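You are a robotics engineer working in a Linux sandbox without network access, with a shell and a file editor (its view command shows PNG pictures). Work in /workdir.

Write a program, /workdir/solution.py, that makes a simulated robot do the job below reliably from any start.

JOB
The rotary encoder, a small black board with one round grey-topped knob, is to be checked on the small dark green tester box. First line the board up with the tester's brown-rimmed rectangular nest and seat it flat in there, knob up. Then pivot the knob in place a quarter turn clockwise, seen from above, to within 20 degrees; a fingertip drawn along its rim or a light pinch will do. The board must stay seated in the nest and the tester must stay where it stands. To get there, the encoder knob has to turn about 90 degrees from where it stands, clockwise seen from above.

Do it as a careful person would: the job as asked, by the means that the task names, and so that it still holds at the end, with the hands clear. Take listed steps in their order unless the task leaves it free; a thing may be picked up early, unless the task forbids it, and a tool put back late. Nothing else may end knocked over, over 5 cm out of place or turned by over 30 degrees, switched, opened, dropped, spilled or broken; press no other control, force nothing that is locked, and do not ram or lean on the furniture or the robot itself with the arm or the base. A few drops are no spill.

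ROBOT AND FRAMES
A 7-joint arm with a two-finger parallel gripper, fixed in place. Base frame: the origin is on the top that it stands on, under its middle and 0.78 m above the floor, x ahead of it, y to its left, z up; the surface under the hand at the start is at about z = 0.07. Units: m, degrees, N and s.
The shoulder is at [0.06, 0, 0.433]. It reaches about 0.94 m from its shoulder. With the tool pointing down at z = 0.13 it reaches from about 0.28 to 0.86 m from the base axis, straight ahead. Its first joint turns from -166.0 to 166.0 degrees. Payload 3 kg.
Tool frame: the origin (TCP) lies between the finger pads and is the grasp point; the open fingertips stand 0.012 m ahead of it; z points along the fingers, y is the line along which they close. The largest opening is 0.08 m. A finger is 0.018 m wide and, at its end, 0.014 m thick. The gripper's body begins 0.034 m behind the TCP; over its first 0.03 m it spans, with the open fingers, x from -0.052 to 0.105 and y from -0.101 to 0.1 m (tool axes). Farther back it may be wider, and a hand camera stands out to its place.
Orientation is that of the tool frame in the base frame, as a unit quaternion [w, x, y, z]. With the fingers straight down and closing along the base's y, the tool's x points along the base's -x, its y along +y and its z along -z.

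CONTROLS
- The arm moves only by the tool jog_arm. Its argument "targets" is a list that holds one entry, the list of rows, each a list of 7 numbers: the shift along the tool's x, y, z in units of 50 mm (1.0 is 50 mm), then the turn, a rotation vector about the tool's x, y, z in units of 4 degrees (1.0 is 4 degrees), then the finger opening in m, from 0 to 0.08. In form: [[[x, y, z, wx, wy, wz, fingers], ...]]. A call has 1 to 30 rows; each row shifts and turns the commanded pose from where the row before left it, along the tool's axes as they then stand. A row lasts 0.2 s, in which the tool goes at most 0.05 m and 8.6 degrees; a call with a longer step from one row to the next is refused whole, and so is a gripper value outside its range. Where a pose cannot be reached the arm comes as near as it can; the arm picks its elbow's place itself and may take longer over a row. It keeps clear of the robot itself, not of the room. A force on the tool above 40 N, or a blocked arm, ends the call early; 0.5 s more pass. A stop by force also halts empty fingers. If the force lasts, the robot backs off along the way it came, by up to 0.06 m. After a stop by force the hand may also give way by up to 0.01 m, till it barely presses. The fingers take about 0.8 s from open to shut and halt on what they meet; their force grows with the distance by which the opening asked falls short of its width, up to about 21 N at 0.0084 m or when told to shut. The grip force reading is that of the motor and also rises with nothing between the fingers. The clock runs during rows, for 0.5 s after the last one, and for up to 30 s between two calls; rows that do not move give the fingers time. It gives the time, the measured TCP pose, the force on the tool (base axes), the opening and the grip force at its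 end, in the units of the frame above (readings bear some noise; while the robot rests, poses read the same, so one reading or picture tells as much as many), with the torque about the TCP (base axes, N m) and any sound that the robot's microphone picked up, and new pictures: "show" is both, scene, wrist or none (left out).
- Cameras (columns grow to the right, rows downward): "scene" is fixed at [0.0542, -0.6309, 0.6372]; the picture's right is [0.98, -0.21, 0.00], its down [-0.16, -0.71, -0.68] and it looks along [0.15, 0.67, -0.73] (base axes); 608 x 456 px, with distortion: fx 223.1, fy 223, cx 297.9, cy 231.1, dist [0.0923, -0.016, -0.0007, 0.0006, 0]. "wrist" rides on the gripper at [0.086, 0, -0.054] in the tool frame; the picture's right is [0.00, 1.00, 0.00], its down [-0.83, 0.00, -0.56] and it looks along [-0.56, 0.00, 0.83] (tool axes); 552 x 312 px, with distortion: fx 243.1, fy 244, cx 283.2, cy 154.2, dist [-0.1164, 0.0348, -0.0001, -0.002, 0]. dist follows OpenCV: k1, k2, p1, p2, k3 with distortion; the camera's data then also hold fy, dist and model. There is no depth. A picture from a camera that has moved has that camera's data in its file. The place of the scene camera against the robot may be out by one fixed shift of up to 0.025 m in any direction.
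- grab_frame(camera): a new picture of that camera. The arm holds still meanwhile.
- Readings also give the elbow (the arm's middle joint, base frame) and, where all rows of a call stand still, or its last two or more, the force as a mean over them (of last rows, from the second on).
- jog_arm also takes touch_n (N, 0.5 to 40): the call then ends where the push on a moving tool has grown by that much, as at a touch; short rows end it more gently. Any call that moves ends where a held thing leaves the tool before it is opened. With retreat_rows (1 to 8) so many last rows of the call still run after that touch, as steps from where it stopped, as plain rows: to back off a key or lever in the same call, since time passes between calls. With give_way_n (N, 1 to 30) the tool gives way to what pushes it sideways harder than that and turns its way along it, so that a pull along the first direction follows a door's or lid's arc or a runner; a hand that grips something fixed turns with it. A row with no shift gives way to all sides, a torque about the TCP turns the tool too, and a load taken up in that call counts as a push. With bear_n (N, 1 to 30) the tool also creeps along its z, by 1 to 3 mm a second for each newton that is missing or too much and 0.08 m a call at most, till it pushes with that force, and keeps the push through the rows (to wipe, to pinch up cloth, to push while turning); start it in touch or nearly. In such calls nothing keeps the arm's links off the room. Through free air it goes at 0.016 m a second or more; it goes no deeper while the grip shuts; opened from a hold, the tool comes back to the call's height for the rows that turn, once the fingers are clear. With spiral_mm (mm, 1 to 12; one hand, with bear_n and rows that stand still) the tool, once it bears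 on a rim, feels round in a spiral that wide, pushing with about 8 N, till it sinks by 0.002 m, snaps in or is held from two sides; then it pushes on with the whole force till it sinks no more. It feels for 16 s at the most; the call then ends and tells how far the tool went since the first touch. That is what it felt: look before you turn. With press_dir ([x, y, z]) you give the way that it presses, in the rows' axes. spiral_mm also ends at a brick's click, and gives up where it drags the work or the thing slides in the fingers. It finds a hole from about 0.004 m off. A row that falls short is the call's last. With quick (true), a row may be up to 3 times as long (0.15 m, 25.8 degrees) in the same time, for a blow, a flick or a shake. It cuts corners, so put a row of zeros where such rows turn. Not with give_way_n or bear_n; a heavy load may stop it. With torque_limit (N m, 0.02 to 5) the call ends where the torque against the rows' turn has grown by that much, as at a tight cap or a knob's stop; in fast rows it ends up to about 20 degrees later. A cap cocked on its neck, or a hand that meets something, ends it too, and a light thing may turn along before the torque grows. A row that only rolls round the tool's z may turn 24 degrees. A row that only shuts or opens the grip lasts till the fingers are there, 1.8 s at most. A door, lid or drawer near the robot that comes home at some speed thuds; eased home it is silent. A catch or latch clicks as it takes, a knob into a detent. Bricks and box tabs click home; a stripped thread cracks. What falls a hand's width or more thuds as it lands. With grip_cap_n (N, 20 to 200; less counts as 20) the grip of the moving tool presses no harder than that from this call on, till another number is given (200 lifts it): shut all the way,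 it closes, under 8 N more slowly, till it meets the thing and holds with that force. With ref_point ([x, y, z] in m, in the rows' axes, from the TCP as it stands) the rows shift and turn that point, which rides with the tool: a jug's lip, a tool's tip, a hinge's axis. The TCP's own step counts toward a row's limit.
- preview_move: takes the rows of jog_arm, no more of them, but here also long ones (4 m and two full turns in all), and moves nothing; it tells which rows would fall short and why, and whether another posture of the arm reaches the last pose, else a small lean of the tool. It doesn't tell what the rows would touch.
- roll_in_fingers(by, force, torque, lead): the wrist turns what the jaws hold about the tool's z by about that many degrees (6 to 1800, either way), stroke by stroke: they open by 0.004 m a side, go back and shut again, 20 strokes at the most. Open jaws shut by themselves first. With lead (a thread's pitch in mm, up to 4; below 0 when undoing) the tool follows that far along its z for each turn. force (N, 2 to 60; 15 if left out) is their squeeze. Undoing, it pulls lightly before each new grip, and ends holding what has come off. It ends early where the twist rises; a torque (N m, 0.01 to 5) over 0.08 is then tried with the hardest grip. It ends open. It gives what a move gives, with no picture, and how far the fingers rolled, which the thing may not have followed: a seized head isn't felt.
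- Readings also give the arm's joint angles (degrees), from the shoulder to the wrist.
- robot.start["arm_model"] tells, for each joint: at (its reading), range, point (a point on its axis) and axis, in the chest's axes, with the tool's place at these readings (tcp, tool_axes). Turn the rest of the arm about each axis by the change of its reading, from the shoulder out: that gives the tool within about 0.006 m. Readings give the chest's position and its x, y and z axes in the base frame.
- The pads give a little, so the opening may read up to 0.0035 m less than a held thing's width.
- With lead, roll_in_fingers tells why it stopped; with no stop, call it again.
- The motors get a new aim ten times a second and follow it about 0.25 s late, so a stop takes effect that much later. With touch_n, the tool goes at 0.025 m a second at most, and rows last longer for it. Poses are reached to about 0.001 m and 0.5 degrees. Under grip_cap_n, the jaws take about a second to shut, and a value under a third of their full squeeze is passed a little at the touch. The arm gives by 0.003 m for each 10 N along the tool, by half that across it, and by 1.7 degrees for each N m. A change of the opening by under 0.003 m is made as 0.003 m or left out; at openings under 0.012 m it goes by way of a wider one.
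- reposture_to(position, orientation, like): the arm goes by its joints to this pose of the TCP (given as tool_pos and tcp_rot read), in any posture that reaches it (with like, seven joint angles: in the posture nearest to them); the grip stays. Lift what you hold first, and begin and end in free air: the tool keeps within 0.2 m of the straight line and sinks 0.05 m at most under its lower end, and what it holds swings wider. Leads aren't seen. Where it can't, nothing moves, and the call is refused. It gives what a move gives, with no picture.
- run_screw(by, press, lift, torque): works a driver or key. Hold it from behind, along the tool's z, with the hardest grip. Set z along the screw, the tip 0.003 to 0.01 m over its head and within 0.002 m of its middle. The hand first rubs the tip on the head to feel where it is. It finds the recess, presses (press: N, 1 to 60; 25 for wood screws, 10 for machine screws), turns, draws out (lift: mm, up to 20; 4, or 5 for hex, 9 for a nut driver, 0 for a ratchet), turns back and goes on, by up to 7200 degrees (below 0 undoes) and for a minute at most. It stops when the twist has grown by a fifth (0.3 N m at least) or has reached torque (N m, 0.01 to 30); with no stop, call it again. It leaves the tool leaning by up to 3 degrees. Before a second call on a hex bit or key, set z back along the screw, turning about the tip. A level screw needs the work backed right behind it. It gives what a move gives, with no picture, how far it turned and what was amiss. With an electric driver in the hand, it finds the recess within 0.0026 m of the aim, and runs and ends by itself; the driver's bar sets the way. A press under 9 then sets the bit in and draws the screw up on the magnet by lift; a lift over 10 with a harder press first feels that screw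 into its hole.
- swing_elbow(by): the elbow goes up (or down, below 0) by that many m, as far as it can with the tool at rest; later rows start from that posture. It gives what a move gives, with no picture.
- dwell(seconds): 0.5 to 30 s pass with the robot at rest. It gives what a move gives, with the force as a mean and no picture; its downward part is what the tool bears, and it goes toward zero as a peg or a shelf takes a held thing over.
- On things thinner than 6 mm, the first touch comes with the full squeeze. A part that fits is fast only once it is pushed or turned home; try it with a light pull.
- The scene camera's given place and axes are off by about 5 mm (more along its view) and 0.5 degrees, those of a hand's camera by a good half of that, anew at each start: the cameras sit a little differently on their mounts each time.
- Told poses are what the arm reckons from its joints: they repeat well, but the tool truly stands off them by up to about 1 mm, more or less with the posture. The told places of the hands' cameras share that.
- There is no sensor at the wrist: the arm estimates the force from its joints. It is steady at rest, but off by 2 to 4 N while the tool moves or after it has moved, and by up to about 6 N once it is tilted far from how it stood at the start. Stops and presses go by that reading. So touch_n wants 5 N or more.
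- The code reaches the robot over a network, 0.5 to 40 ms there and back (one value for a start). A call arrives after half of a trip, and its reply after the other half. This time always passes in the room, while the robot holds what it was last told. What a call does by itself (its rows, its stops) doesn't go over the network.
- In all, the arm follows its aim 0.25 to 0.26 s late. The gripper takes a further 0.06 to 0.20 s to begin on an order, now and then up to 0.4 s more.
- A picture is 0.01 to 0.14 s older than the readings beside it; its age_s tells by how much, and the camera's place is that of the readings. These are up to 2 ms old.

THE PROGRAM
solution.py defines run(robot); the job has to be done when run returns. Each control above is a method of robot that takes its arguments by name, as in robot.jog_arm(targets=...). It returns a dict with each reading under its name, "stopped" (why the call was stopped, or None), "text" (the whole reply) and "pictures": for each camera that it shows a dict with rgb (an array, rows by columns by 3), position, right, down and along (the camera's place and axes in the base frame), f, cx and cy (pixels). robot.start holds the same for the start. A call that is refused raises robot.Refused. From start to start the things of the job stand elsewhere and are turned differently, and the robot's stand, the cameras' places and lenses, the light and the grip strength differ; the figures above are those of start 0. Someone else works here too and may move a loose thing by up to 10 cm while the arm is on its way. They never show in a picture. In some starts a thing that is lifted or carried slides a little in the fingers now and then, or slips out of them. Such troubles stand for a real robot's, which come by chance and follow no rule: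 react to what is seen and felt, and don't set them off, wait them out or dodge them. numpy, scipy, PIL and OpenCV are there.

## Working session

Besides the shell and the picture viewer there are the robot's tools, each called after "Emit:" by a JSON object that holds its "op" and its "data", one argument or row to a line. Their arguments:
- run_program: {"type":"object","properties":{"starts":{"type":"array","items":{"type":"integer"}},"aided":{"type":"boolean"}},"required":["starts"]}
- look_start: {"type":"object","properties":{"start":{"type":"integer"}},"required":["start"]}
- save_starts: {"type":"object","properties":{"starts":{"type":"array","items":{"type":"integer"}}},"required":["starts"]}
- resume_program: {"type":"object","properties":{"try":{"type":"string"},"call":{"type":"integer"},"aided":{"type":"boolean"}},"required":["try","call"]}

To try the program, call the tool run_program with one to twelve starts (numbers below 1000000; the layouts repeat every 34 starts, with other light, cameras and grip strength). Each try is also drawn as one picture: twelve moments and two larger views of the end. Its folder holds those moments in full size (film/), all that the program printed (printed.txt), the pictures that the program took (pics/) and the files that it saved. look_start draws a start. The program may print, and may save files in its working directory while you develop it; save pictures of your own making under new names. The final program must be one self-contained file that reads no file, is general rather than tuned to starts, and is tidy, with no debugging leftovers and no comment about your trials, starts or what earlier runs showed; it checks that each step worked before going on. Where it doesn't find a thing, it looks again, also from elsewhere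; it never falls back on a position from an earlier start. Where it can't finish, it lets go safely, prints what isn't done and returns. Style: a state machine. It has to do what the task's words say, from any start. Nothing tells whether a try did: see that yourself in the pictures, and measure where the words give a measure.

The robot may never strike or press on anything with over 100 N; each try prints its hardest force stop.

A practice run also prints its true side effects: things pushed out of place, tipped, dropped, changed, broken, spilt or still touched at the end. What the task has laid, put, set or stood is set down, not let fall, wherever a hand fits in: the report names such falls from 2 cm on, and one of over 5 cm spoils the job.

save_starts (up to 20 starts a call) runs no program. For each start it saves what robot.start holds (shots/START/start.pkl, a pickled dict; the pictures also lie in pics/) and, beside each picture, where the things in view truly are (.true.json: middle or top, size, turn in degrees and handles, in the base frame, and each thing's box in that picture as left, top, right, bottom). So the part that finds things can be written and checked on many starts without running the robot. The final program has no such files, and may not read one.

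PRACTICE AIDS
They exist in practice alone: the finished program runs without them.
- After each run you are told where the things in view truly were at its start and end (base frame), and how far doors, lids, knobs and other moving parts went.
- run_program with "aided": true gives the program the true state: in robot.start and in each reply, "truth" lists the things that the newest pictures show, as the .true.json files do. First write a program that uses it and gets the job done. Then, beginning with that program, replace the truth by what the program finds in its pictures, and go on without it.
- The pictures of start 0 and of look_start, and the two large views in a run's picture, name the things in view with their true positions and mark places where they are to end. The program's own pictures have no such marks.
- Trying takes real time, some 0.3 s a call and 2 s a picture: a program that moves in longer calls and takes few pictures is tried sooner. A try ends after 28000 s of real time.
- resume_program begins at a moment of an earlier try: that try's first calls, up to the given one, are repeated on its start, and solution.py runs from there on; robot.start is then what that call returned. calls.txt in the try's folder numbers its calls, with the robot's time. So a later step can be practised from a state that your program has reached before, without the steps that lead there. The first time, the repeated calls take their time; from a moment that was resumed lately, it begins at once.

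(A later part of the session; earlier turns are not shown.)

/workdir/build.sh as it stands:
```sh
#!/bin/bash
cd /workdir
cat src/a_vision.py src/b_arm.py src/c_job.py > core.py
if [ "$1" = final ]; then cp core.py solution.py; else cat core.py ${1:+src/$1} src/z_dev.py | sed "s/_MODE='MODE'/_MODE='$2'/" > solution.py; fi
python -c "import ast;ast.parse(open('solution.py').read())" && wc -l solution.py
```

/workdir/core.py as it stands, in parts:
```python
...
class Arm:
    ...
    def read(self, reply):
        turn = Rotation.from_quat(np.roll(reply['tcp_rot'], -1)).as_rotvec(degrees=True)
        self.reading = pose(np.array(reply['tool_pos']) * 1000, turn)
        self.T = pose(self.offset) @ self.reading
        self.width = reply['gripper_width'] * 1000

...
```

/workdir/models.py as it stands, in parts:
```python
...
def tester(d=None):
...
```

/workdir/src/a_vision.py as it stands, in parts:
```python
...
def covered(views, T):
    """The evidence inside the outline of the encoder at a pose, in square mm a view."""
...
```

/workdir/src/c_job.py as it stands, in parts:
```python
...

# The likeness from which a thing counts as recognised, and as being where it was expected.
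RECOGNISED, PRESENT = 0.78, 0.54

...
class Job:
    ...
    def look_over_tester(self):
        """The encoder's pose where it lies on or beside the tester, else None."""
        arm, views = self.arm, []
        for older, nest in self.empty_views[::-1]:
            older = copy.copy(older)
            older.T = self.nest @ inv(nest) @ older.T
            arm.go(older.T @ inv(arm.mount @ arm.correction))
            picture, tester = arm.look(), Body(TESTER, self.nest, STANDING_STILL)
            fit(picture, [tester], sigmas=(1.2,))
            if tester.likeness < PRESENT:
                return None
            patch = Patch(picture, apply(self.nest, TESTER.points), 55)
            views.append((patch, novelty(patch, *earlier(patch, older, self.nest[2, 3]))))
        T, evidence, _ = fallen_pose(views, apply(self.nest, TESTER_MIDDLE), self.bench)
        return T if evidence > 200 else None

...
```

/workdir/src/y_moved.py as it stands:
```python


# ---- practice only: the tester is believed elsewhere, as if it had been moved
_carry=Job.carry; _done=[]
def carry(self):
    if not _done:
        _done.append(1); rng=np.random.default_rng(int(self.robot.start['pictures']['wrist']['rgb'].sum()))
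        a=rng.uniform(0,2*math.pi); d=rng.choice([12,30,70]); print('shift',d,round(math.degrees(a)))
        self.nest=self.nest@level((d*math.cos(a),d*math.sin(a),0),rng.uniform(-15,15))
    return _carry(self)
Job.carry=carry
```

```bash
cd /workdir && sed -n 1,380p src/a_vision.py
```

```text
"""Seat a rotary encoder in its tester and turn the knob a quarter turn clockwise.

Things are found by drawing small 3-D models of them into the camera pictures
and moving the models until they agree. Lengths are in mm and angles in
degrees; a pose is a 4 x 4 matrix in the base frame unless said otherwise.
"""
import collections
import copy
import itertools
import math

import cv2
import numpy as np
from numpy.linalg import inv, norm
from scipy.optimize import least_squares
from scipy.spatial.transform import Rotation

# The encoder's frame: on the knob's axis where the board stands, y toward the pins.
KNOB_TOP = 30.3
KNOB_WIDTH = 14.0
BOARD_MIDDLE = (0.0, 3.2, 0.0)
ENCODER_MIDDLE = (0.0, 1.0, 12.0)
FEET = (0.0, 0.0, 0.0)

# The tester's frame: the middle of the nest's floor, x toward the switch.
NEST_HEIGHT = 20.0
NEST_PLAY = np.array([1.0, 1.3])
TESTER_MIDDLE = (22.0, 0.0, 0.0)

# The case, the nest and the switch as blocks: the middle, the half sizes and the height.
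TESTER_BLOCKS = (((22.0, 0.0), (39.2, 28.3), 0.0), ((0.0, 0.0), (13.6, 21.1), 5.8), ((48.5, -10.0), (8.5, 14.0), 10.0))

BENCH_HEIGHT = 70.0
BENCH_COLOUR = np.array([170, 130, 80], np.float32)


# ---------------------------------------------------------------- geometry

def pose(position=(0, 0, 0), turn=(0, 0, 0)):
    T = np.eye(4)
    T[:3, :3] = Rotation.from_rotvec(turn, degrees=True).as_matrix()
    T[:3, 3] = position
    return T


def twist(T):
    """The shift and the rotation vector of a pose, as six numbers."""
    return np.r_[T[:3, 3], Rotation.from_matrix(T[:3, :3]).as_rotvec(degrees=True)]


def apply(T, points):
    return np.asarray(points, float) @ T[:3, :3].T + T[:3, 3]


def wrap(angle):
    return (angle + 180) % 360 - 180


def bearing(vector):
    return math.degrees(math.atan2(vector[1], vector[0]))


def heading(T):
    """How far a pose is turned about the vertical, its lean apart."""
    return math.degrees(math.atan2(T[1, 0] - T[0, 1], T[0, 0] + T[1, 1]))


def tilt(T):
    return math.degrees(math.acos(np.clip(T[2, 2], -1, 1)))


def level(position, yaw):
    return pose(position, (0, 0, yaw))


def agree(a, b, shift, turn):
    change = twist(inv(a) @ b)
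    return norm(change[:3]) < shift and norm(change[3:]) < turn


# ------------------------------------------------------------------ models

def circle(x, y, radius, corners=24):
    angles = np.arange(corners) * 2 * math.pi / corners
    return np.c_[x + radius * np.cos(angles), y + radius * np.sin(angles)]


def box(x0, x1, y0, y1):
    return np.array([[x1, y0], [x1, y1], [x0, y1], [x0, y0]], float)


def rounded_box(x0, x1, y0, y1, radius):
    arc = circle(0, 0, radius, 8)
    centres = box(x0 + radius, x1 - radius, y0 + radius, y1 - radius)
    return np.array([centre + arc[(2 * i + k - 2) % 8]
                     for i, centre in enumerate(centres) for k in range(3)])


class Model:
    """Flat convex faces, each in a paint. Paints that begin with ~ only hide things.

    `stand` is the height of the model's frame over the bench.
    """

    def __init__(self, stand, palette):
        self.stand, self.palette = stand, palette
        self.faces, self.paints = [], []

    def flat(self, outline, z, paint):
        self.faces.append(np.c_[outline, np.full(len(outline), z)])
        self.paints.append((paint, 0))

    def wall(self, low, z0, high, z1, paint, shades=4):
        for i in range(len(low)):
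            j = (i + 1) % len(low)
            self.faces.append(np.array([[*low[i], z0], [*low[j], z0], [*high[j], z1], [*high[i], z1]]))
            self.paints.append((paint, 1 + round(bearing(low[j] - low[i]) / 360 * shades + 0.01) % shades))

    def prism(self, outline, z0, z1, side, top=None, shades=4):
        self.wall(outline, z0, outline, z1, side, shades)
        self.flat(outline, z1, top or side)
        self.flat(outline[::-1], z0, top or side)

    def finish(self):
        names = sorted(set(self.paints))
        self.vague = np.array([paint.startswith('~') for paint, _ in names])
        self.colours = np.array([self.palette[paint] for paint, _ in names], np.float32)
        self.labels = [names.index(paint) for paint in self.paints]
        self.ends = np.cumsum([0] + [len(face) for face in self.faces])
        self.points = np.vstack(self.faces)
        normals = np.array([np.cross(face, np.roll(face, -1, 0)).sum(0) for face in self.faces])
        self.normals = normals / norm(normals, axis=1, keepdims=True)
        return self


def tester_model():
    m = Model(NEST_HEIGHT, {
        'rim': (161, 115, 56), 'rim wall': (85, 51, 10), 'nest wall': (49, 26, 4), 'floor': (9, 16, 3),
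        'panel': (12, 21, 6), 'bevel': (65, 72, 46), 'case': (42, 45, 16), 'contact': (230, 184, 81),
        '~display': (30, 75, 30), '~text': (70, 75, 55), '~switch': (45, 38, 36), '~screw': (110, 95, 60)})
    case = rounded_box(-17.3, 61.0, -28.3, 28.3, 3.0)
    top = rounded_box(-16.1, 59.8, -27.1, 27.1, 1.8)
    inner, outer = box(-10.57, 10.57, -18.1, 18.1), box(-13.54, 13.54, -21.08, 21.08)
    m.wall(case, -16.5, case, -0.95, 'case')
    m.wall(case, -0.95, top, -0.25, 'bevel')
    m.flat(top, -0.25, 'bevel')
    m.flat(box(-15.4, 58.1, -25.6, 25.6), -0.05, 'panel')
    m.flat(inner, 0, 'floor')
    m.wall(outer, -0.1, outer, 5.78, 'rim wall')
    m.wall(inner[::-1], 0, inner[::-1], 5.78, 'nest wall')
    m.wall(outer, 5.78, inner, 5.78, 'rim')
    for i in range(-2, 3):
        m.flat(circle(2.54 * i - 2.15, 10.1, 0.95, 8), 0.2, 'contact')
        if abs(i) == 2:
            for x in (-18.3, 61.0):
                m.prism(box(x, x + 1, 7.5 * i - 2.5, 7.5 * i + 2.5), -12, -7, '~screw', shades=1)
    m.flat(box(16, 56, 11, 24), 0, '~display')
    m.flat(box(16, 53, 4, 11), 0, '~text')
    m.flat(box(16, 38.5, -15.5, -5.5), 0, '~text')
    m.prism(box(40, 57, -24, 4), 0, 3, '~switch', shades=1)
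    m.prism(box(43, 55, -21, 1), 3, 7, '~switch', shades=1)
    return m.finish()


def encoder_model():
    m = Model(0.0, {
        'board': (8, 8, 10), 'edge': (80, 58, 14), 'under': (20, 20, 24), 'line': (113, 100, 73),
        'print': (52, 50, 44), 'ring': (160, 150, 129), 'hole': (37, 23, 8), 'base': (19, 64, 31),
        'can': (68, 48, 14), 'lid': (125, 104, 72), 'bush': (69, 59, 41), 'knob': (23, 11, 2),
        'chamfer': (172, 148, 110), 'cap': (110, 100, 80), 'header': (18, 13, 4),
        'pin': (225, 212, 188), 'leg': (197, 177, 126)})
    board = box(-9.6, 9.56, -13.7, 15.74)
    m.wall(board, 1.74, board, 3.38, 'edge')
    m.flat(board, 3.38, 'board')
    m.flat(board[::-1], 1.74, 'under')
    m.flat(box(-9.6, -8.6, -13.7, 15.74), 3.43, 'line')
    m.flat(box(-7.8, 3.8, 8.3, 11.3), 3.43, 'print')
    for y in (-6.48, 8.37):
        m.flat(circle(7.22, y, 2.43, 12), 3.43, 'ring')
        m.flat(circle(7.22, y, 0.85, 8), 3.48, 'hole')
    m.prism(box(-6.32, 6.32, -6, 6), 3.38, 6.43, 'base')
    m.prism(box(-6, 6, -5.85, 5.85), 6.43, 8.9, 'can', 'lid')
    m.wall(circle(0, 0, 4, 12), 8.9, circle(0, 0, 4, 12), 14.4, 'bush', 1)
    foot, shoulder, cap = circle(0, 0, 6.87), circle(0, 0, 7.26), circle(0, 0, 6.72)
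    m.flat(foot[::-1], 14.4, 'knob')
    m.wall(foot, 14.4, shoulder, 29.25, 'knob', 1)
    m.wall(shoulder, 29.25, cap, KNOB_TOP, 'chamfer', 6)
    m.flat(cap, KNOB_TOP, 'cap')
    m.prism(box(-8.4, 4.3, 12.5, 15.2), 3.38, 5.8, 'header', shades=1)
    for i in range(-2, 3):
        x = 2.54 * i - 2.05
        m.prism(box(x - 0.38, x + 0.38, 13.5, 20.2), 6.05, 6.8, 'pin', shades=1)
    for x in (-2.46, 0, 2.46):
        m.prism(box(x - 0.8, x + 0.8, -8.8, -6), 3.38, 4.9, 'leg', shades=1)
    return m.finish()


def finger_blocks(opening):
    """The corners of convex blocks that enclose the fingers, in the tool's frame."""
    blocks = []
    for sections in (((10.5, -0.7, 15), (-8.5, -0.7, 17)), ((-7, 6, 17), (-27, 18, 38)),
                     ((-24, 16, 38), (-50, 10, 38))):
        for side in (1, -1):
            blocks.append([(x, side * (opening / 2 + y), z)
                           for z, *span in sections for y in span for x in (-9, 9)])
    return np.array(blocks)


def hand_points(opening):
    """Points all over the ends of the closing fingers, on their backs and on the gripper's body."""
    tips = [(x, side * y, 12) for x in np.linspace(-9, 9, 5) for y in np.linspace(7, opening / 2 + 14, 8)
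            for side in (1, -1)]
    backs = [(x, side * (opening / 2 + 38), -24) for x in (-9, 9) for side in (1, -1)]
    body = [(x, y, -34) for x in np.linspace(-52, 105, 8) for y in np.linspace(-101, 101, 11)]
    return np.array(tips + backs + body)


def solid(outline, *heights):
    return np.array([[*corner, z] for z in heights for corner in outline])


TESTER, ENCODER = tester_model(), encoder_model()
TESTER_HULL = solid(box(-21, 64, -32, 32), -NEST_HEIGHT, 6)
ENCODER_SOLIDS = (solid(box(-9.6, 9.6, -13.7, 15.7), 1.7, 3.4), solid(box(-7.5, 3.4, 12.5, 20.2), 5.8, 6.8),
                  solid(box(-6.3, 6.3, -6, 6), 3.4, 8.9), solid(circle(0, 0, 4, 6), 8.9, 14.4),
                  solid(circle(0, 0, 7.2, 12), 14.4, KNOB_TOP))


def landed(T, height):
    """The encoder's pose moved straight up or down till it touches a level."""
    return pose((0, 0, height - apply(T, np.vstack(ENCODER_SOLIDS + (FEET,)))[:, 2].min())) @ T


# ---------------------------------------------------------------- pictures

def blur(image, sigma):
    return cv2.GaussianBlur(image, (0, 0), sigma, borderType=cv2.BORDER_REPLICATE)


def grow(mask, radius):
    kernel = cv2.getStructuringElement(cv2.MORPH_ELLIPSE, (2 * radius + 1, 2 * radius + 1))
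    return cv2.dilate(mask.astype(np.uint8), kernel) > 0


def fill_in(rgb, known, sigma):
    """Smooth colours that carry on from the known pixels into the others."""
    known = known.astype(np.float32)[..., None]
    total, weight = np.float32(128e-6), np.float32(1e-6)
    for scale, share in ((1, 1.0), (3, 0.02)):
        total = total + share * blur(rgb * known, sigma * scale)
        weight = weight + share * blur(known, sigma * scale)[..., None]
    return total / weight


class Picture:
    """A picture with its camera, and the part of it that is not hidden."""

    def __init__(self, data, correction=np.eye(4), blocks=()):
        self.rgb = np.ascontiguousarray(data['rgb'][..., :3], np.float32)
        self.focal = np.array([data['f'], data.get('fy', data['f'])])
        self.centre = np.array([data['cx'], data['cy']])
        self.distortion = np.array(data.get('dist', np.zeros(5)), float)
        axes = Rotation.from_matrix(np.c_[data['right'], data['down'], data['along']])
        self.told = pose(np.array(data['position']) * 1000, axes.as_rotvec(degrees=True))
        self.T = self.told @ correction
        self.visible = np.pad(np.ones(np.array(self.rgb.shape[:2]) - 4, np.uint8), 2)
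        for block in blocks:
            self.hide(block)

    def hide(self, corners):
        cv2.fillConvexPoly(self.visible, cv2.convexHull(np.rint(self.pixels(corners)).astype(np.int32)), 0)

    def pixels(self, points):
        q = apply(inv(self.T), points)
        flat = q[..., :2] / np.maximum(q[..., 2:], 1e-6)
        flat /= np.maximum(norm(flat, axis=-1, keepdims=True) / 2.2, 1)
        x, y = flat[..., 0], flat[..., 1]
        r = x * x + y * y
        k1, k2, p1, p2, k3 = self.distortion
        gain = 1 + r * (k1 + r * (k2 + r * k3))
        bent = [x * gain + 2 * p1 * x * y + p2 * (r + 2 * x * x),
                y * gain + p1 * (r + 2 * y * y) + 2 * p2 * x * y]
        return (np.stack(bent, -1) * self.focal + self.centre).astype(np.float32)

    def sample(self, points):
        """The colours at a grid of points, and which of them can be seen."""
        uv = self.pixels(points)
        return (cv2.remap(self.rgb, uv, None, cv2.INTER_CUBIC, borderMode=cv2.BORDER_REPLICATE),
                cv2.remap(self.visible, uv, None, cv2.INTER_NEAREST) > 0)

    def shows(self, points):
        return self.sample(points[None])[1].mean()


class Patch:
    """The part of a picture round some points, as a pinhole camera aimed at them sees it."""

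    SUB = 4

    def __init__(self, picture, points, margin):
        eye = picture.T[:3, 3]
        along = (points.min(0) + points.max(0)) / 2 - eye
        self.distance = norm(along)
        along /= self.distance
        down = np.cross(along, picture.T[:3, 0])
        down /= norm(down)
        self.T = np.eye(4)
        self.T[:3] = np.c_[np.cross(down, along), down, along, eye]
        self.f = picture.focal[0]
        self.scale = self.f / self.distance
        q = apply(inv(self.T), points)
        uv = q[:, :2] / q[:, 2:] * self.f
        border = margin * self.scale + 5
        self.low = np.floor(uv.min(0) - border)
        self.w, self.h = (np.ceil(uv.max(0) + border) - self.low + 1).astype(int)
        x, y = np.meshgrid(*self.rays(1))
        self.rgb, self.valid = picture.sample(apply(self.T, np.stack([x, y, np.ones_like(x)], -1)))

    def pixels(self, points):
        q = apply(inv(self.T), points)
        return q[..., :2] / np.maximum(q[..., 2:], 10.0) * self.f - self.low

    def rays(self, sub):
        return [(((np.arange(n * sub) + 0.5) / sub - 0.5 + low) / self.f).astype(np.float32)
                for n, low in zip((self.w, self.h), self.low)]

    def draw(self, bodies, sub=SUB):
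        """Each subpixel's paint (0 for none) and inverse depth."""
        xs, ys = self.rays(sub)
        label = np.zeros((len(ys), len(xs)), np.uint8)
        near = np.zeros(label.shape, np.float32)
        first = 1
        for model, T in bodies:
            T = inv(self.T) @ T
            q, starts = apply(T, model.points), model.ends[:-1]
            uv = (q[:, :2] / np.maximum(q[:, 2:], 10.0) * self.f - self.low + 0.5) * sub - 0.5
            normals = model.normals @ T[:3, :3].T
            offsets = (normals * q[starts]).sum(1)
            lows = np.maximum(np.minimum.reduceat(uv, starts), 0).astype(int)
            highs = np.minimum(np.maximum.reduceat(uv, starts) + 2, label.shape[::-1]).astype(int)
            for i in np.flatnonzero((offsets < -1.0) & (highs > lows).all(1)):
                (x0, y0), (x1, y1) = lows[i], highs[i]
                mask = np.zeros((y1 - y0, x1 - x0), np.uint8)
                corners = np.rint((uv[starts[i]:model.ends[i + 1]] - lows[i]) * 16).astype(np.int32)
                cv2.fillConvexPoly(mask, corners, 1, cv2.LINE_8, 4)
                a, b, c = (normals[i] / offsets[i]).astype(np.float32)
                plane = a * xs[x0:x1] + (b * ys[y0:y1, None] + c)
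                front = mask.view(bool) & (plane > near[y0:y1, x0:x1])
                np.copyto(near[y0:y1, x0:x1], plane, where=front)
                label[y0:y1, x0:x1][front] = first + model.labels[i]
            first += len(model.colours)
        return label, near

    def shrink(self, image):
        return cv2.resize(image.astype(np.float32), (self.w, self.h), interpolation=cv2.INTER_AREA)

    def slid(self, T, pixels):
        """The pose moved on the level so that its image shifts by so many pixels."""
        q = apply(inv(self.T), T[:3, 3])
        ray = self.T[:3, :3] @ np.r_[q[:2] / q[2] + np.array(pixels) / self.f, 1]
        moved = T.copy()
        moved[:3, 3] = self.T[:3, 3] + ray * (T[2, 3] - self.T[2, 3]) / ray[2]
        return moved


# ------------------------------------------------------- fitting the models

def correlation(a, b):
    if len(a) < 20:
        return 0.0
    a, b = (np.sqrt(np.maximum(colours, 0) + 5) for colours in (a, b))
    a, b = a - a.mean(0), b - b.mean(0)
    return float((a * b).sum() / (norm(a) * norm(b) + 1e-6))


class Comparison:
    """Posed models against a patch, each paint in the colour that suits the picture best."""

    COLOUR_HOLD, OUTLIER, PIXEL_ERROR = 1.0, 15.0, 60.0
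```

```bash
cd /workdir && sed -n 380,710p src/a_vision.py
```

```text
    def __init__(self, patch, bodies, sigma):
        self.patch, self.sigma = patch, sigma
        self.label, self.near = patch.draw(bodies)
        usual = np.vstack([model.colours for model, _ in bodies])
        self.vague = np.concatenate([[False]] + [model.vague for model, _ in bodies])
        self.owner = np.repeat(np.arange(-1, len(bodies)), [1] + [len(m.colours) for m, _ in bodies])
        cover = self.coverage()
        clear = patch.valid & ~grow(cover[..., 0] < 0.99, round(1 + 1.3 * sigma))
        self.ground = fill_in(patch.rgb, clear, 1 + sigma)
        self.cover = cover = blur(cover, sigma)
        unsure = cover[..., self.vague].sum(-1)
        painted = 1 - cover[..., 0] - unsure > 0.3
        self.used = used = patch.valid & grow(painted, round(1 + 2 * sigma)) & (unsure < 0.1)
        self.basis = basis = cover[used][:, 1:]
        target = patch.rgb[used] - cover[used][:, :1] * self.ground[used]
        self.usual = usual * np.clip((target.sum(0) + 1) / ((basis @ usual).sum(0) + 1), 0.4, 2.5)
        self.weight = np.ones(len(basis), np.float32)
        for _ in range(3):
            colours = self.mix(target - basis @ self.usual) + self.usual
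            self.residual = target - basis @ colours
            self.weight = 1 / (1 + (self.residual ** 2).mean(1) / self.OUTLIER ** 2)
        self.colours = np.vstack([np.zeros((1, 3), np.float32), colours])

    def coverage(self):
        """The share of each pixel that each paint covers."""
        h, w, sub, count = self.patch.h, self.patch.w, Patch.SUB, len(self.vague)
        cell = (np.arange(h * sub) // sub * w)[:, None] + np.arange(w * sub) // sub
        cover = np.bincount((cell * count + self.label).ravel(), minlength=h * w * count)
        return cover.reshape(h, w, count).astype(np.float32) / sub ** 2

    def mix(self, values):
        """The change of the paints' colours that explains most of these pixel values."""
        weighted = self.basis.T * self.weight
        normal = weighted @ self.basis + self.COLOUR_HOLD * np.eye(len(weighted), dtype=np.float32)
        return np.linalg.solve(normal, weighted @ values)

    def slopes(self, frames):
        """How the drawn pixels change as the first bodies move along and about these frames."""
        patch, sub = self.patch, Patch.SUB
        xs, ys = patch.rays(sub)
        h, w = self.label.shape
        out = np.zeros((patch.h * patch.w, len(frames), 6, 3), np.float32)
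        for axis, (dy, dx) in enumerate(((0, 1), (1, 0))):
            y, x = np.nonzero(self.label[:h - dy, :w - dx] != self.label[dy:, dx:])
            a, b = self.label[y, x], self.label[y + dy, x + dx]
            cell = y // sub * patch.w + x // sub
            ground = self.ground.reshape(-1, 3)[cell]
            step = (np.where(a[:, None] == 0, ground, self.colours[a])
                    - np.where(b[:, None] == 0, ground, self.colours[b]))
            owner = self.owner[np.where(self.near[y, x] > self.near[y + dy, x + dx], a, b)]
            near = np.maximum(self.near[y, x], self.near[y + dy, x + dx])
            ray = np.c_[xs[x], ys[y], np.ones(len(x))]
            pull = np.zeros((len(x), 3))
            pull[:, axis], pull[:, 2] = 1, -ray[:, axis]
            pull *= (patch.f * near / sub)[:, None]
            for k, frame in enumerate(frames):
                own = (owner == k) & ~self.vague[a] & ~self.vague[b]
                F = inv(frame) @ patch.T
                along = pull[own] @ F[:3, :3].T
                lever = apply(F, ray[own] / near[own, None])
                motion = np.c_[along, np.radians(np.cross(lever, along))]
                np.add.at(out[:, k], cell[own], (motion[:, :, None] * step[own, None]).astype(np.float32))
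        return blur(out.reshape(patch.h, patch.w, -1), self.sigma)[self.used]

    def equations(self, frames):
        """The normal equations for the bodies' motion, with the colours left free."""
        slopes = self.slopes(frames)
        slopes = slopes - self.basis @ self.mix(slopes)
        count = 6 * len(frames)
        J = slopes.reshape(-1, count, 3).transpose(0, 2, 1).reshape(-1, count).astype(float)
        weighted = J.T * np.repeat(self.weight, 3) / self.PIXEL_ERROR ** 2
        return weighted @ J, weighted @ self.residual.ravel()

    def likeness(self, index):
        """How well one body in its usual colours matches the picture, with its outline and inside it: 1 at best."""
        share = self.cover[..., self.owner == index].sum(-1)
        drawn = self.basis @ self.usual + self.cover[self.used][:, :1] * self.ground[self.used]
        return [correlation(drawn[own[self.used]], self.patch.rgb[own & self.used])
                for own in (grow(share > 0.3, 1), share > 0.9)]


class Body:
    """A model that is believed at a pose, give or take `spread` along and about a frame's axes."""

    def __init__(self, model, T, spread, frame=None):
        self.model, self.belief = model, T
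        self.frame = T if frame is None else frame
        self.spread = np.array(spread, float)
        self.shift = np.eye(4)
        self.likeness = self.detail = 0.0

    @property
    def T(self):
        return self.frame @ self.shift @ inv(self.frame) @ self.belief


def fit(picture, bodies, others=(), sigmas=(3.0, 1.6, 0.8)):
    """Move the bodies till they agree with the picture, from coarse to fine."""
    points = np.vstack([apply(body.T, body.model.points) for body in bodies])
    if picture.shows(points) < 0.2:
        return
    patch = Patch(picture, points, 3 + 2 * sigmas[0])
    stiffness = np.concatenate([body.spread ** -2 for body in bodies])
    for sigma in sigmas:
        for _ in range(8):
            drawn = [(body.model, body.T) for body in bodies] + list(others)
            seen = Comparison(patch, drawn, sigma)
            if not seen.used.any():
                return
            H, g = seen.equations([body.frame @ body.shift for body in bodies])
            strain = np.concatenate([twist(body.shift) for body in bodies])
            steps = np.linalg.solve(H + np.diag(stiffness), g - stiffness * strain).reshape(-1, 6)
            for body, step in zip(bodies, steps):
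                body.shift = body.shift @ pose(step[:3], step[3:])
            if (np.abs(steps) < sigma * np.repeat([0.04, 0.12], 3)).all():
                break
    for index, body in enumerate(bodies):
        body.likeness, body.detail = seen.likeness(index)


# ---------------------------------------------------------- finding things

def tint(rgb, wood=BENCH_COLOUR):
    """How far colours are from the bench's, their brightness apart."""
    return norm(rgb / (rgb.sum(-1, keepdims=True) + 1) - wood / wood.sum(), axis=-1)


def level_grid(centre, reach, step, height):
    x, y = np.meshgrid(*(np.arange(c - reach, c + reach, step) for c in centre[:2]))
    return np.stack([x, y, np.full_like(x, height)], -1)


def wooden(rgb):
    """Which colours are like the bench's in good light."""
    alike, light = tint(rgb) < 0.08, rgb.mean(-1)
    return alike & (light > 0.45 * np.percentile(light[alike], 85)) if alike.any() else alike


def dark_spots(picture, centre, reach, height, radius, count):
    """Places on the level where a dark thing of about that radius lies on the bare bench."""
    places = level_grid(centre, reach, radius / 4, height)
    rgb, valid = picture.sample(places)
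    rgb = np.where(valid[..., None], rgb, fill_in(rgb, valid, 3))
    soft = blur(rgb, 1.2)
    shifts = np.rint(circle(0, 0, 9, 12)).astype(int)
    light, colour = (np.sort([np.roll(image, shift, (0, 1)) for shift in shifts], 0)
                     for image in (soft.mean(-1), tint(soft)))
    contrast = (light[3] - blur(rgb.mean(-1), 2.2)) / (light[3] + 30)
    score = contrast * (light[2] / (light[9] + 1)) ** 2 / (1 + (colour[5] / 0.09) ** 4)
    score *= valid & (np.abs(norm(places[..., :2], axis=-1) - 550) < 350)
    peaks = np.argwhere((score == cv2.dilate(score, np.ones((9, 9)))) & (score > 0.02))
    peaks = sorted(map(tuple, peaks), key=lambda peak: -score[peak])
    return [places[peak] for peak in peaks[:count]]


def match(picture, model, poses, play):
    """Slide each pose by up to `play` over the bench; returns (misfit, pose), best first.

    The misfit is 0 for a perfect likeness and 1 for the bare bench.
    """
    patch = Patch(picture, np.vstack([apply(T, model.points) for T in poses]), play + 4)
    slide, rim = math.ceil(play * patch.scale), max(2, round(4 * patch.scale))
    light = patch.rgb.mean(-1)
    ground = np.median(patch.rgb[light >= np.percentile(light, 35)], 0)
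    image = blur((np.minimum(patch.rgb / (ground + 1), 1.4) - 1) * patch.valid[..., None], 0.6)
    colours = np.minimum(np.vstack([BENCH_COLOUR, model.colours]) / BENCH_COLOUR, 1.4) - 1
    found = []
    for T in poses:
        label, _ = patch.draw([(model, T)], 2)
        inner = np.s_[slide:-slide, slide:-slide]
        template = blur(patch.shrink(colours[label]), 0.9)[inner]
        mask = grow(patch.shrink(label > 0) > 0.3, rim)[inner].astype(np.float32)
        error = cv2.matchTemplate(image, template, cv2.TM_SQDIFF, mask=mask) / (template ** 2).sum()
        least, _, place, _ = cv2.minMaxLoc(error)
        found.append((least + 4 * max(tint(ground) - 0.08, 0), patch.slid(T, np.array(place) - slide)))
    return sorted(found, key=lambda entry: entry[0])


def sightings(picture, model, centre, reach, bench, count=8):
    """Where a thing may stand on the bench, most likely first."""
    extent = model.points.max(0) - model.points.min(0)
    centred = pose([*-(model.points.min(0) + extent / 2)[:2], model.stand])
    radius = 0.5 * math.sqrt(extent[0] * extent[1])
    found = []
    for spot in dark_spots(picture, centre, reach, bench + 12, radius, count):
        poses = [level([*spot[:2], bench], yaw) @ centred for yaw in range(0, 360, 15)]
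        found.append(match(picture, model, poses, 0.4 * radius + 6))
    return sorted(found, key=lambda entries: entries[0][0])


def close_in(picture, model, T, spread):
    """Fit a model from a rough pose, which is first slid to where it matches best."""
    T = match(picture, model, [T], 0.25 * np.ptp(model.points[:, 0]))[0][1]
    body = Body(model, T, spread, level(T[:3, 3], 0))
    coarse = np.clip(1.6 * picture.focal[0] / norm(T[:3, 3] - picture.T[:3, 3]), 0.8, 3)
    fit(picture, [body], sigmas=np.geomspace(coarse, 0.8, 3))
    return body


def on_bare_bench(picture, model, T):
    """Whether a thing is in view at this pose, with the bench's wood round most of it."""
    points, wood = apply(T, model.points), picture.rgb[wooden(picture.rgb)]
    if picture.shows(points) < 0.6 or not len(wood):
        return False
    middle, radius = (points.min(0) + points.max(0)) / 2, norm(np.ptp(model.points[:, :2], axis=0)) / 2
    rings = [solid(circle(*middle[:2], radius + gap, 48), T[2, 3] - model.stand) for gap in (15, 30, 45)]
    rgb, valid = picture.sample(np.array(rings))
    return (tint(rgb[valid], np.median(wood, 0)) < 0.055).sum() > 0.5 * valid.sum()


class Room:
    """How far places on the bench are from the nearest one that no picture has shown to be bare wood."""

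    STEP = 5.0

    def __init__(self, picture):
        self.places = level_grid((0, 0), 900, self.STEP, BENCH_HEIGHT)
        self.bare = np.zeros(self.places.shape[:2], bool)
        self.add(picture)

    def add(self, picture):
        rgb, valid = picture.sample(self.places)
        self.bare |= wooden(rgb * valid[..., None])
        self.distances = self.STEP * cv2.distanceTransform(cv2.medianBlur(np.uint8(self.bare), 5), cv2.DIST_L2, 5)

    def at(self, points):
        cells = np.rint((points - self.places[0, 0]) / self.STEP).astype(int).clip(0, len(self.places) - 1)
        return self.distances[cells[..., 1], cells[..., 0]]

    def spot(self, near):
        """A place within easy reach where the hand, turned sideways, has bare bench under all of it."""
        places = self.places[1::2, 1::2].reshape(-1, 3)
        reach = norm(places[:, :2], axis=1)
        outward = places * (1, 1, 0) / reach[:, None]
        across = np.cross(outward, (0, 0, 1))
        room = np.min([self.at(places + x * across + y * outward)
                       for x in np.linspace(-61, 107, 7) for y in np.linspace(-101, 101, 8)], 0)
        under_wrist = self.at(places - 140 * across)
        merit = np.minimum(room, 45) + np.minimum(self.at(places), 60) + 0.3 * np.minimum(under_wrist, 60)
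        cost = 0.5 * np.maximum(np.abs(reach - 560) - 110, 0) + 0.05 * norm((places - near)[:, :2], axis=1)
        return places[(merit - cost).argmax()]


def earlier(patch, reference, height):
    """The patch as an older picture from about the same place shows it, and where it does."""
    x, y = np.meshgrid(*patch.rays(1))
    rays = np.stack([x, y, np.ones_like(x)], -1) @ patch.T[:3, :3].T
    return reference.sample(patch.T[:3, 3] + rays * (height - patch.T[2, 3]) / rays[..., 2:])


def novelty(patch, older, known=True):
    """For each pixel, from -1 to 1, whether a thing is there that the older colours lack."""
    now, before = (np.sqrt(np.maximum(blur(rgb, 0.7), 0) + 8) for rgb in (patch.rgb, older))
    now *= np.median(before / now, (0, 1))
    shade = np.clip((now * before).sum(-1) / (before ** 2).sum(-1), 0.8, 1.02)[..., None]
    edges = norm(cv2.morphologyEx(before, cv2.MORPH_GRADIENT, np.ones((3, 3))), axis=-1)
    evidence = np.clip((norm(now - shade * before, axis=-1) - 0.6 - 0.15 * edges) / (0.5 + 0.3 * edges), -1, 1)
    ground = np.median(now, (0, 1))
    bare = (norm(now - ground, axis=-1) < 0.2 * norm(ground)) & (evidence > 0)
    red, green, blue = np.moveaxis(now / before, -1, 0)
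    shadow = (tint(older) < 0.12) & (np.abs(red - 0.72) < 0.2) & (np.maximum(green, blue) < 1.03 * red)
    evidence = np.where(shadow, np.minimum(evidence, -0.3), evidence)
    return (evidence * (known & patch.valid & ~bare)).astype(np.float32)


def islands(patch):
    """For each pixel, from -1 to 1, whether it shows a thing that has bare bench all round it."""
    evidence = novelty(patch, np.full_like(patch.rgb, np.median(patch.rgb[tint(patch.rgb) < 0.15], 0)))
    _, labels = cv2.connectedComponents(np.pad(evidence > 0, 1, constant_values=True).astype(np.uint8))
    return evidence * (labels != labels[0, 0])[1:-1, 1:-1]


def covered(views, T):
    """The evidence inside the outline of the encoder at a pose, in square mm a view."""
    ends = np.cumsum([len(part) for part in ENCODER_SOLIDS])
    corners, total = apply(T, np.vstack(ENCODER_SOLIDS)), 0.0
    for patch, evidence in views:
        mask = np.zeros(evidence.shape, np.uint8)
        for part in np.split(np.rint(patch.pixels(corners) * 16).astype(np.int32), ends[:-1]):
            cv2.fillConvexPoly(mask, cv2.convexHull(part), 1, cv2.LINE_8, 4)
        total += evidence[mask.view(bool)].sum() / patch.scale ** 2
    return total / len(views)


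def fallen_pose(views, centre, bench):
    """The encoder's pose, however it lies, whose outline covers most of what is new in the views.

    With it come the evidence that it covers and all the evidence that there is.
    """
    spans = np.arange(-90, 91, 3.0), np.arange(-90, 91, 3.0), np.arange(-14, 27, 3.0)
    places = centre + np.stack(np.meshgrid(*spans), -1).reshape(len(spans[0]), -1, 3)
    votes = sum(cv2.remap(blur(evidence, 6 * patch.scale), patch.pixels(places).astype(np.float32), None,
                          cv2.INTER_LINEAR, borderValue=-1) for patch, evidence in views)
    place = places.reshape(-1, 3)[votes.argmax()]
    chance, centred = np.random.default_rng(0), inv(pose(ENCODER_MIDDLE))

    def rated(T):
        sunk = landed(T @ centred, bench)[2, 3] - (T @ centred)[2, 3]
        return covered(views, T @ centred) - 20 * max(sunk - 1, 0), T

    tries = [rated(pose(place, turn)) for turn in Rotation.random(1200, chance).as_rotvec(degrees=True)]
    for count, rounds, step in ((80, 50, 2.5), (30, 100, 1.3), (10, 150, 0.6), (3, 200, 0.3)):
        tries = sorted(tries, key=lambda entry: -entry[0])[:count]
        for _ in range(rounds):
            nudges = chance.normal(0, step, (count, 6)) * (chance.random((count, 6)) < 0.6)
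            tries = [max(entry, rated(entry[1] @ pose(nudge[:3], 4 * nudge[3:])), key=lambda entry: entry[0])
                     for entry, nudge in zip(tries, nudges)]
    score, T = max(tries, key=lambda entry: entry[0])
    return T @ centred, score, np.mean([evidence.clip(0).sum() / patch.scale ** 2 for patch, evidence in views])


# -------------------------------------------------------- reading the knob

def pointer_profile(picture, encoder):
    """How clearly a thin bright mark stands out at each degree round the knob's cap."""
    rings = np.array([circle(0, 0, radius, 360) for radius in (4.3, 4.7, 5.1, 5.5)])
    rgb, valid = picture.sample(apply(encoder, np.dstack([rings, np.full(rings.shape[:2], KNOB_TOP)])))
    light = rgb.mean(-1)
    ridge = light - np.maximum(np.roll(light, 16, 1), np.roll(light, -16, 1))
    return (ridge * valid).mean(0)


def read_pointer(picture, encoder):
    """The bearing of the knob's mark on the board, or None where glare hides it."""
    profile = pointer_profile(picture, encoder)
    peak = int(profile.argmax())
    rival = np.roll(profile, -peak)[25:-25].max()
    return float(peak) if profile[peak] > 8 + 2.5 * max(rival, 0) else None
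```

```bash
cd /workdir && python - <<'E'
p='src/c_job.py'; s=open(p).read()
s=s.replace("""# The likeness from which a thing counts as recognised, and as being where it was expected.
RECOGNISED, PRESENT = 0.78, 0.54""","""# The likeness from which a thing counts as recognised, as being where it was expected, and so if partly covered.
RECOGNISED, PRESENT, GLIMPSED = 0.78, 0.54, 0.35""")
s=s.replace("""            if tester.likeness < PRESENT:
                return None
            patch = Patch""","""            if tester.likeness < GLIMPSED:
                return None
            patch = Patch""")
open(p,'w').write(s)
E
grep -n GLIMPSED src/c_job.py; ./build.sh y_moved.py; cat sl.sh sm.py st.py
```

```text
18:RECOGNISED, PRESENT, GLIMPSED = 0.78, 0.54, 0.35
167:            if tester.likeness < GLIMPSED:
1428 solution.py
#!/bin/bash
# sl.sh run from-state : compact log
sed -n "/STATE $2/,/STATE ${3:-finish}/p" runs/$1/dbg.txt | sed -E 's/ shift [^;]*;/;/g; s/ nest \[.*//; s/ j7 [-0-9.]+ el [0-9.]+//; s/jog_arm //; s/pic wrist true //; s/ +/ /g; s/\[ /[/g' | grep -v sight | cut -c1-${4:-170}
import sys,re,glob
for r in sys.argv[1:]:
    st='';out=[];last=''
    for ln in open(r+'/dbg.txt'):
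        if ln.startswith('STATE'):
            st=ln.split()[1]
            if st=='lower': out.append('LU'+last)
        m=re.search(r'board in nest \[(.*)\]',ln)
        if m:
            v=[float(x) for x in m[1].split()]; last='(%.1f %.1f %.1f|%.0f %.0f %.0f)'%tuple(v)
            if st in('inspect',): out.append('I'+last)
        m=re.search(r'el [\d.]+ +(\S.*)',ln)
        if m: out.append(f'[{st}: {m[1].strip()[:60]}]')
        m=re.search(r'pointer (\S+) (\S+) (\S+)',ln)
        if m: out.append(f'p{m[1]}/{m[2]}/{m[3]}')
    print(r[5:],*out)
import sys,re
for r in sys.argv[1:]:
    out=[];last=''
    for ln in open(r+'/dbg.txt'):
        m=re.search(r'true enc (\[.*?\]) (\S+) (\S+) knob',ln)
        if m: last=m[3]
        m=re.search(r'fallen (\d+) of (\d+).*tilt (\d+)',ln)
        if m: out.append(f'F{m[1]}/{m[2]} t{m[3]}({last})')
        m=re.search(r"plan (\w+) (None|.*'lean', (\d+), 'open', (\d+))",ln)
        if m: out.append(f'plan:{m[3]}/{m[4]}')
        m=re.search(r"landing .*'lean', (\d+), 'tilt', (\d+)",ln)
        if m: out.append(f'land:{m[1]}/{m[2]}')
        m=re.search(r'el [\d.]+ +(\S.*)',ln)
        if m: out.append('['+re.sub(r'stopped in row \d+: the ','',m[1].strip())[:22]+']')
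    print(r[5:],*out)
```

Emit:
{"op": "run_program", "data": {
  "starts": [3,9,20,27],
  "aided": true
}}

```text
start 3: the program ran to its end; ended at 156 s after 87 calls; force stops 0; side effects: none; picture: runs/020_start3/film.png
truly, at the start (base frame, m): rotary encoder middle [0.407, -0.174, 0.077], turned -137.0 degrees; encoder nest top [0.635, 0.02, 0.09], turned 0.0 degrees; encoder knob middle [0.405, -0.172, 0.093], turned to 0.0 degrees (shut 0.0, open 360.0)
truly, at the end (base frame, m): rotary encoder middle [0.635, 0.02, 0.097], turned -1.0 degrees; encoder nest top [0.635, 0.02, 0.09], turned 0.0 degrees; encoder knob middle [0.635, 0.017, 0.113], turned to 90.2 degrees (shut 0.0, open 360.0); encoder tester switch middle [0.685, 0.009, 0.094], turned to 12.0 degrees (shut -12.0, open 12.0); encoder tester middle [0.657, 0.02, 0.083], turned 0.0 degrees; hot plate switch middle [0.603, 0.241, 0.097], turned to -12.0 degrees (shut -12.0, open 12.0); probe lead middle [0.826, 0.142, 0.077]; probe lead middle [0.855, 0.21, 0.08]; reflow hot plate middle [0.645, 0.318, 0.104], turned 0.0 degrees; meter dial middle [0.8, 0.29, 0.11], turned to -60.0 degrees (shut -60.0, open 60.0); multimeter middle [0.8, 0.296, 0.093], turned 0.0 degrees; parts scale middle [0.352, 0.17, 0.08], turned 0.0 degrees; test probe middle [0.985, 0.215, 0.077], turned 0.0 degrees; test probe middle [0.985, 0.265, 0.077], turned 0.0 degrees
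truly, parts that move: encoder knob turns from 0 (shut) to 360 (open) degrees: 0 at the start, -0.1 to 90.2 on the way, 90.2 at the end; encoder tester switch turns from -12 (shut) to 12 (open) degrees: 12 at the start, 12 to 12 on the way, 12 at the end; hot plate switch turns from -12 (shut) to 12 (open) degrees: -12 at the start, -12 to -12 on the way, -12 at the end; meter dial turns from -60 (shut) to 60 (open) degrees: -60 at the start, -60 to -60 on the way, -60 at the end; grey fan switch turns from -12 (shut) to 12 (open) degrees: -12 at the start, -12 to -12 on the way, -12 at the end; tare button slides from 0 (shut) to 2 (open) mm: -0 at the start, -0 to -0 on the way, -0 at the end
shift 70 296
The board is seated and the knob is turned by 93 degrees clockwise.
grasp carry line_up start_over put_down find_tester calibrate find_encoder grasp carry line_up lower inspect turn inspect finish

start 9: the program ran to its end; ended at 182 s after 99 calls; force stops 0; side effects: none; picture: runs/020_start9/film.png
truly, at the start (base frame, m): rotary encoder middle [0.223, -0.611, 0.077], turned 27.0 degrees; encoder nest top [0.354, -0.538, 0.09], turned -45.0 degrees; encoder knob middle [0.224, -0.614, 0.093], turned to 0.0 degrees (shut 0.0, open 360.0)
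truly, at the end (base frame, m): rotary encoder middle [0.355, -0.538, 0.097], turned -45.0 degrees; encoder nest top [0.355, -0.538, 0.09], turned -45.0 degrees; encoder knob middle [0.352, -0.54, 0.113], turned to 87.0 degrees (shut 0.0, open 360.0); encoder tester switch middle [0.382, -0.581, 0.094], turned to 12.0 degrees (shut -12.0, open 12.0); encoder tester middle [0.37, -0.554, 0.083], turned -45.0 degrees; probe lead middle [0.543, -0.554, 0.077]; probe lead middle [0.612, -0.527, 0.08]; meter dial middle [0.629, -0.431, 0.11], turned to -60.0 degrees (shut -60.0, open 60.0); multimeter middle [0.634, -0.427, 0.093], turned -45.0 degrees; reflow hot plate middle [0.54, -0.302, 0.104], turned -45.0 degrees; parts scale middle [0.26, -0.232, 0.08], turned -45.0 degrees; test probe middle [0.707, -0.615, 0.077], turned -45.0 degrees; test probe middle [0.743, -0.58, 0.077], turned -45.0 degrees; power resistor middle [0.758, -0.529, 0.077], turned -45.0 degrees
truly, parts that move: encoder knob turns from 0 (shut) to 360 (open) degrees: 0 at the start, -0.9 to 87 on the way, 87 at the end; encoder tester switch turns from -12 (shut) to 12 (open) degrees: 12 at the start, 12 to 12 on the way, 12 at the end; tare button slides from 0 (shut) to 2 (open) mm: -0 at the start, -0 to -0 on the way, -0 at the end; hot plate switch turns from -12 (shut) to 12 (open) degrees: -12 at the start, -12 to -12 on the way, -12 at the end; meter dial turns from -60 (shut) to 60 (open) degrees: -60 at the start, -60 to -60 on the way, -60 at the end; grey fan switch turns from -12 (shut) to 12 (open) degrees: -12 at the start, -12 to -12 on the way, -12 at the end
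shift 12 271
The board is seated and the knob is turned by 86 degrees clockwise.
grasp carry line_up start_over put_down find_tester calibrate find_encoder grasp carry line_up lower inspect turn inspect finish

start 20: the program ran to its end; ended at 305 s after 211 calls; force stops 1, the hardest at 65 N; side effects: none; picture: runs/020_start20/film.png
truly, at the start (base frame, m): rotary encoder middle [0.201, -0.455, 0.077], turned -113.0 degrees; encoder nest top [0.327, -0.547, 0.09], turned -45.0 degrees; encoder knob middle [0.198, -0.454, 0.093], turned to 0.0 degrees (shut 0.0, open 360.0)
truly, at the end (base frame, m): rotary encoder middle [0.343, -0.544, 0.097], turned -28.0 degrees; encoder nest top [0.343, -0.544, 0.09], turned -27.0 degrees; encoder knob middle [0.342, -0.546, 0.113], turned to 89.5 degrees (shut 0.0, open 360.0); encoder tester switch middle [0.383, -0.576, 0.094], turned to 12.0 degrees (shut -12.0, open 12.0); encoder tester middle [0.363, -0.554, 0.083], turned -27.0 degrees; probe lead middle [0.543, -0.483, 0.077]; probe lead middle [0.612, -0.456, 0.08]; meter dial middle [0.629, -0.36, 0.11], turned to -60.0 degrees (shut -60.0, open 60.0); multimeter middle [0.634, -0.356, 0.093], turned -45.0 degrees; test probe middle [0.707, -0.544, 0.077], turned -45.0 degrees; reflow hot plate middle [0.54, -0.231, 0.104], turned -45.0 degrees; test probe middle [0.743, -0.509, 0.077], turned -45.0 degrees
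truly, parts that move: encoder knob turns from 0 (shut) to 360 (open) degrees: 0 at the start, -0.4 to 89.5 on the way, 89.5 at the end; encoder tester switch turns from -12 (shut) to 12 (open) degrees: 12 at the start, 12 to 12 on the way, 12 at the end; hot plate switch turns from -12 (shut) to 12 (open) degrees: -12 at the start, -12 to -12 on the way, -12 at the end; meter dial turns from -60 (shut) to 60 (open) degrees: -60 at the start, -60 to -60 on the way, -60 at the end; tare button slides from 0 (shut) to 2 (open) mm: -0 at the start, -0 to -0 on the way, -0 at the end; grey fan switch turns from -12 (shut) to 12 (open) degrees: -12 at the start, -12 to -12 on the way, -12 at the end
shift 30 23
The board is seated and the knob is turned by 91 degrees clockwise.
grasp carry line_up find_again look_over_tester grasp find_again look_round grasp find_again look_round grasp find_again grasp carry line_up start_over put_down find_tester calibrate find_encoder pick_up put_down find_again pick_up put_down find_again grasp carry line_up lower inspect turn inspect finish

start 27: the program ran to its end; ended at 191 s after 122 calls; force stops 0; side effects: none; picture: runs/020_start27/film.png
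truly, at the start (base frame, m): rotary encoder middle [0.131, -0.523, 0.077], turned 164.0 degrees; encoder nest top [0.369, -0.481, 0.09], turned -45.0 degrees; encoder knob middle [0.132, -0.52, 0.093], turned to 0.0 degrees (shut 0.0, open 360.0); hot plate switch middle [0.491, -0.291, 0.097], turned to -12.0 degrees (shut -12.0, open 12.0); encoder tester middle [0.384, -0.497, 0.083], turned -45.0 degrees; encoder tester switch middle [0.397, -0.524, 0.094], turned to 12.0 degrees (shut -12.0, open 12.0); reflow hot plate middle [0.575, -0.266, 0.104], turned -45.0 degrees; parts scale middle [0.274, -0.175, 0.08], turned -45.0 degrees; small prototyping board middle [0.655, -0.075, 0.423], turned -37.0 degrees; relay module middle [0.704, -0.131, 0.365], turned -48.0 degrees; display module middle [0.613, -0.042, 0.293], turned -46.0 degrees; motion sensor board middle [0.702, -0.135, 0.297], turned -39.0 degrees; blank boards drawer middle [0.65, -0.043, 0.435], slid to -0.0 (shut 0.0, open 0.115); positioning drawer middle [0.65, -0.043, 0.37], slid to 0.0 (shut 0.0, open 0.115); relay module middle [0.741, -0.168, 0.365], turned -51.0 degrees; motion sensor board middle [0.737, -0.17, 0.297], turned -37.0 degrees
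truly, at the end (base frame, m): rotary encoder middle [0.369, -0.481, 0.097], turned -46.0 degrees; encoder nest top [0.369, -0.481, 0.09], turned -45.0 degrees; encoder knob middle [0.366, -0.483, 0.113], turned to 86.0 degrees (shut 0.0, open 360.0); encoder tester switch middle [0.397, -0.524, 0.094], turned to 12.0 degrees (shut -12.0, open 12.0); encoder tester middle [0.384, -0.497, 0.083], turned -45.0 degrees; probe lead middle [0.579, -0.519, 0.077]; hot plate switch middle [0.491, -0.291, 0.097], turned to -12.0 degrees (shut -12.0, open 12.0); probe lead middle [0.647, -0.491, 0.08]; meter dial middle [0.665, -0.396, 0.11], turned to -60.0 degrees (shut -60.0, open 60.0); reflow hot plate middle [0.575, -0.266, 0.104], turned -45.0 degrees; multimeter middle [0.669, -0.391, 0.093], turned -45.0 degrees; parts scale middle [0.274, -0.175, 0.08], turned -45.0 degrees; test probe middle [0.743, -0.58, 0.077], turned -45.0 degrees; test probe middle [0.778, -0.544, 0.077], turned -45.0 degrees
truly, parts that move: encoder knob turns from 0 (shut) to 360 (open) degrees: 0 at the start, -0.4 to 86 on the way, 86 at the end; hot plate switch turns from -12 (shut) to 12 (open) degrees: -12 at the start, -12 to -12 on the way, -12 at the end; encoder tester switch turns from -12 (shut) to 12 (open) degrees: 12 at the start, 12 to 12 on the way, 12 at the end; blank boards drawer slides from 0 (shut) to 115 (open) mm: -0 at the start, -0 to -0 on the way, -0 at the end; positioning drawer slides from 0 (shut) to 115 (open) mm: 0 at the start, 0 to 0 on the way, 0 at the end; displays drawer slides from 0 (shut) to 115 (open) mm: 0 at the start, 0 to 0 on the way, 0 at the end; spares drawer slides from 0 (shut) to 115 (open) mm: 0 at the start, 0 to 0 on the way,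 0 at the end; relays drawer slides from 0 (shut) to 115 (open) mm: 0 at the start, 0 to 0 on the way, 0 at the end
shift 70 272
The board is seated and the knob is turned by 88 degrees clockwise.
grasp carry line_up find_again look_over_tester pick_up put_down find_again grasp carry line_up start_over put_down find_tester calibrate find_encoder grasp carry line_up lower inspect turn inspect finish
```

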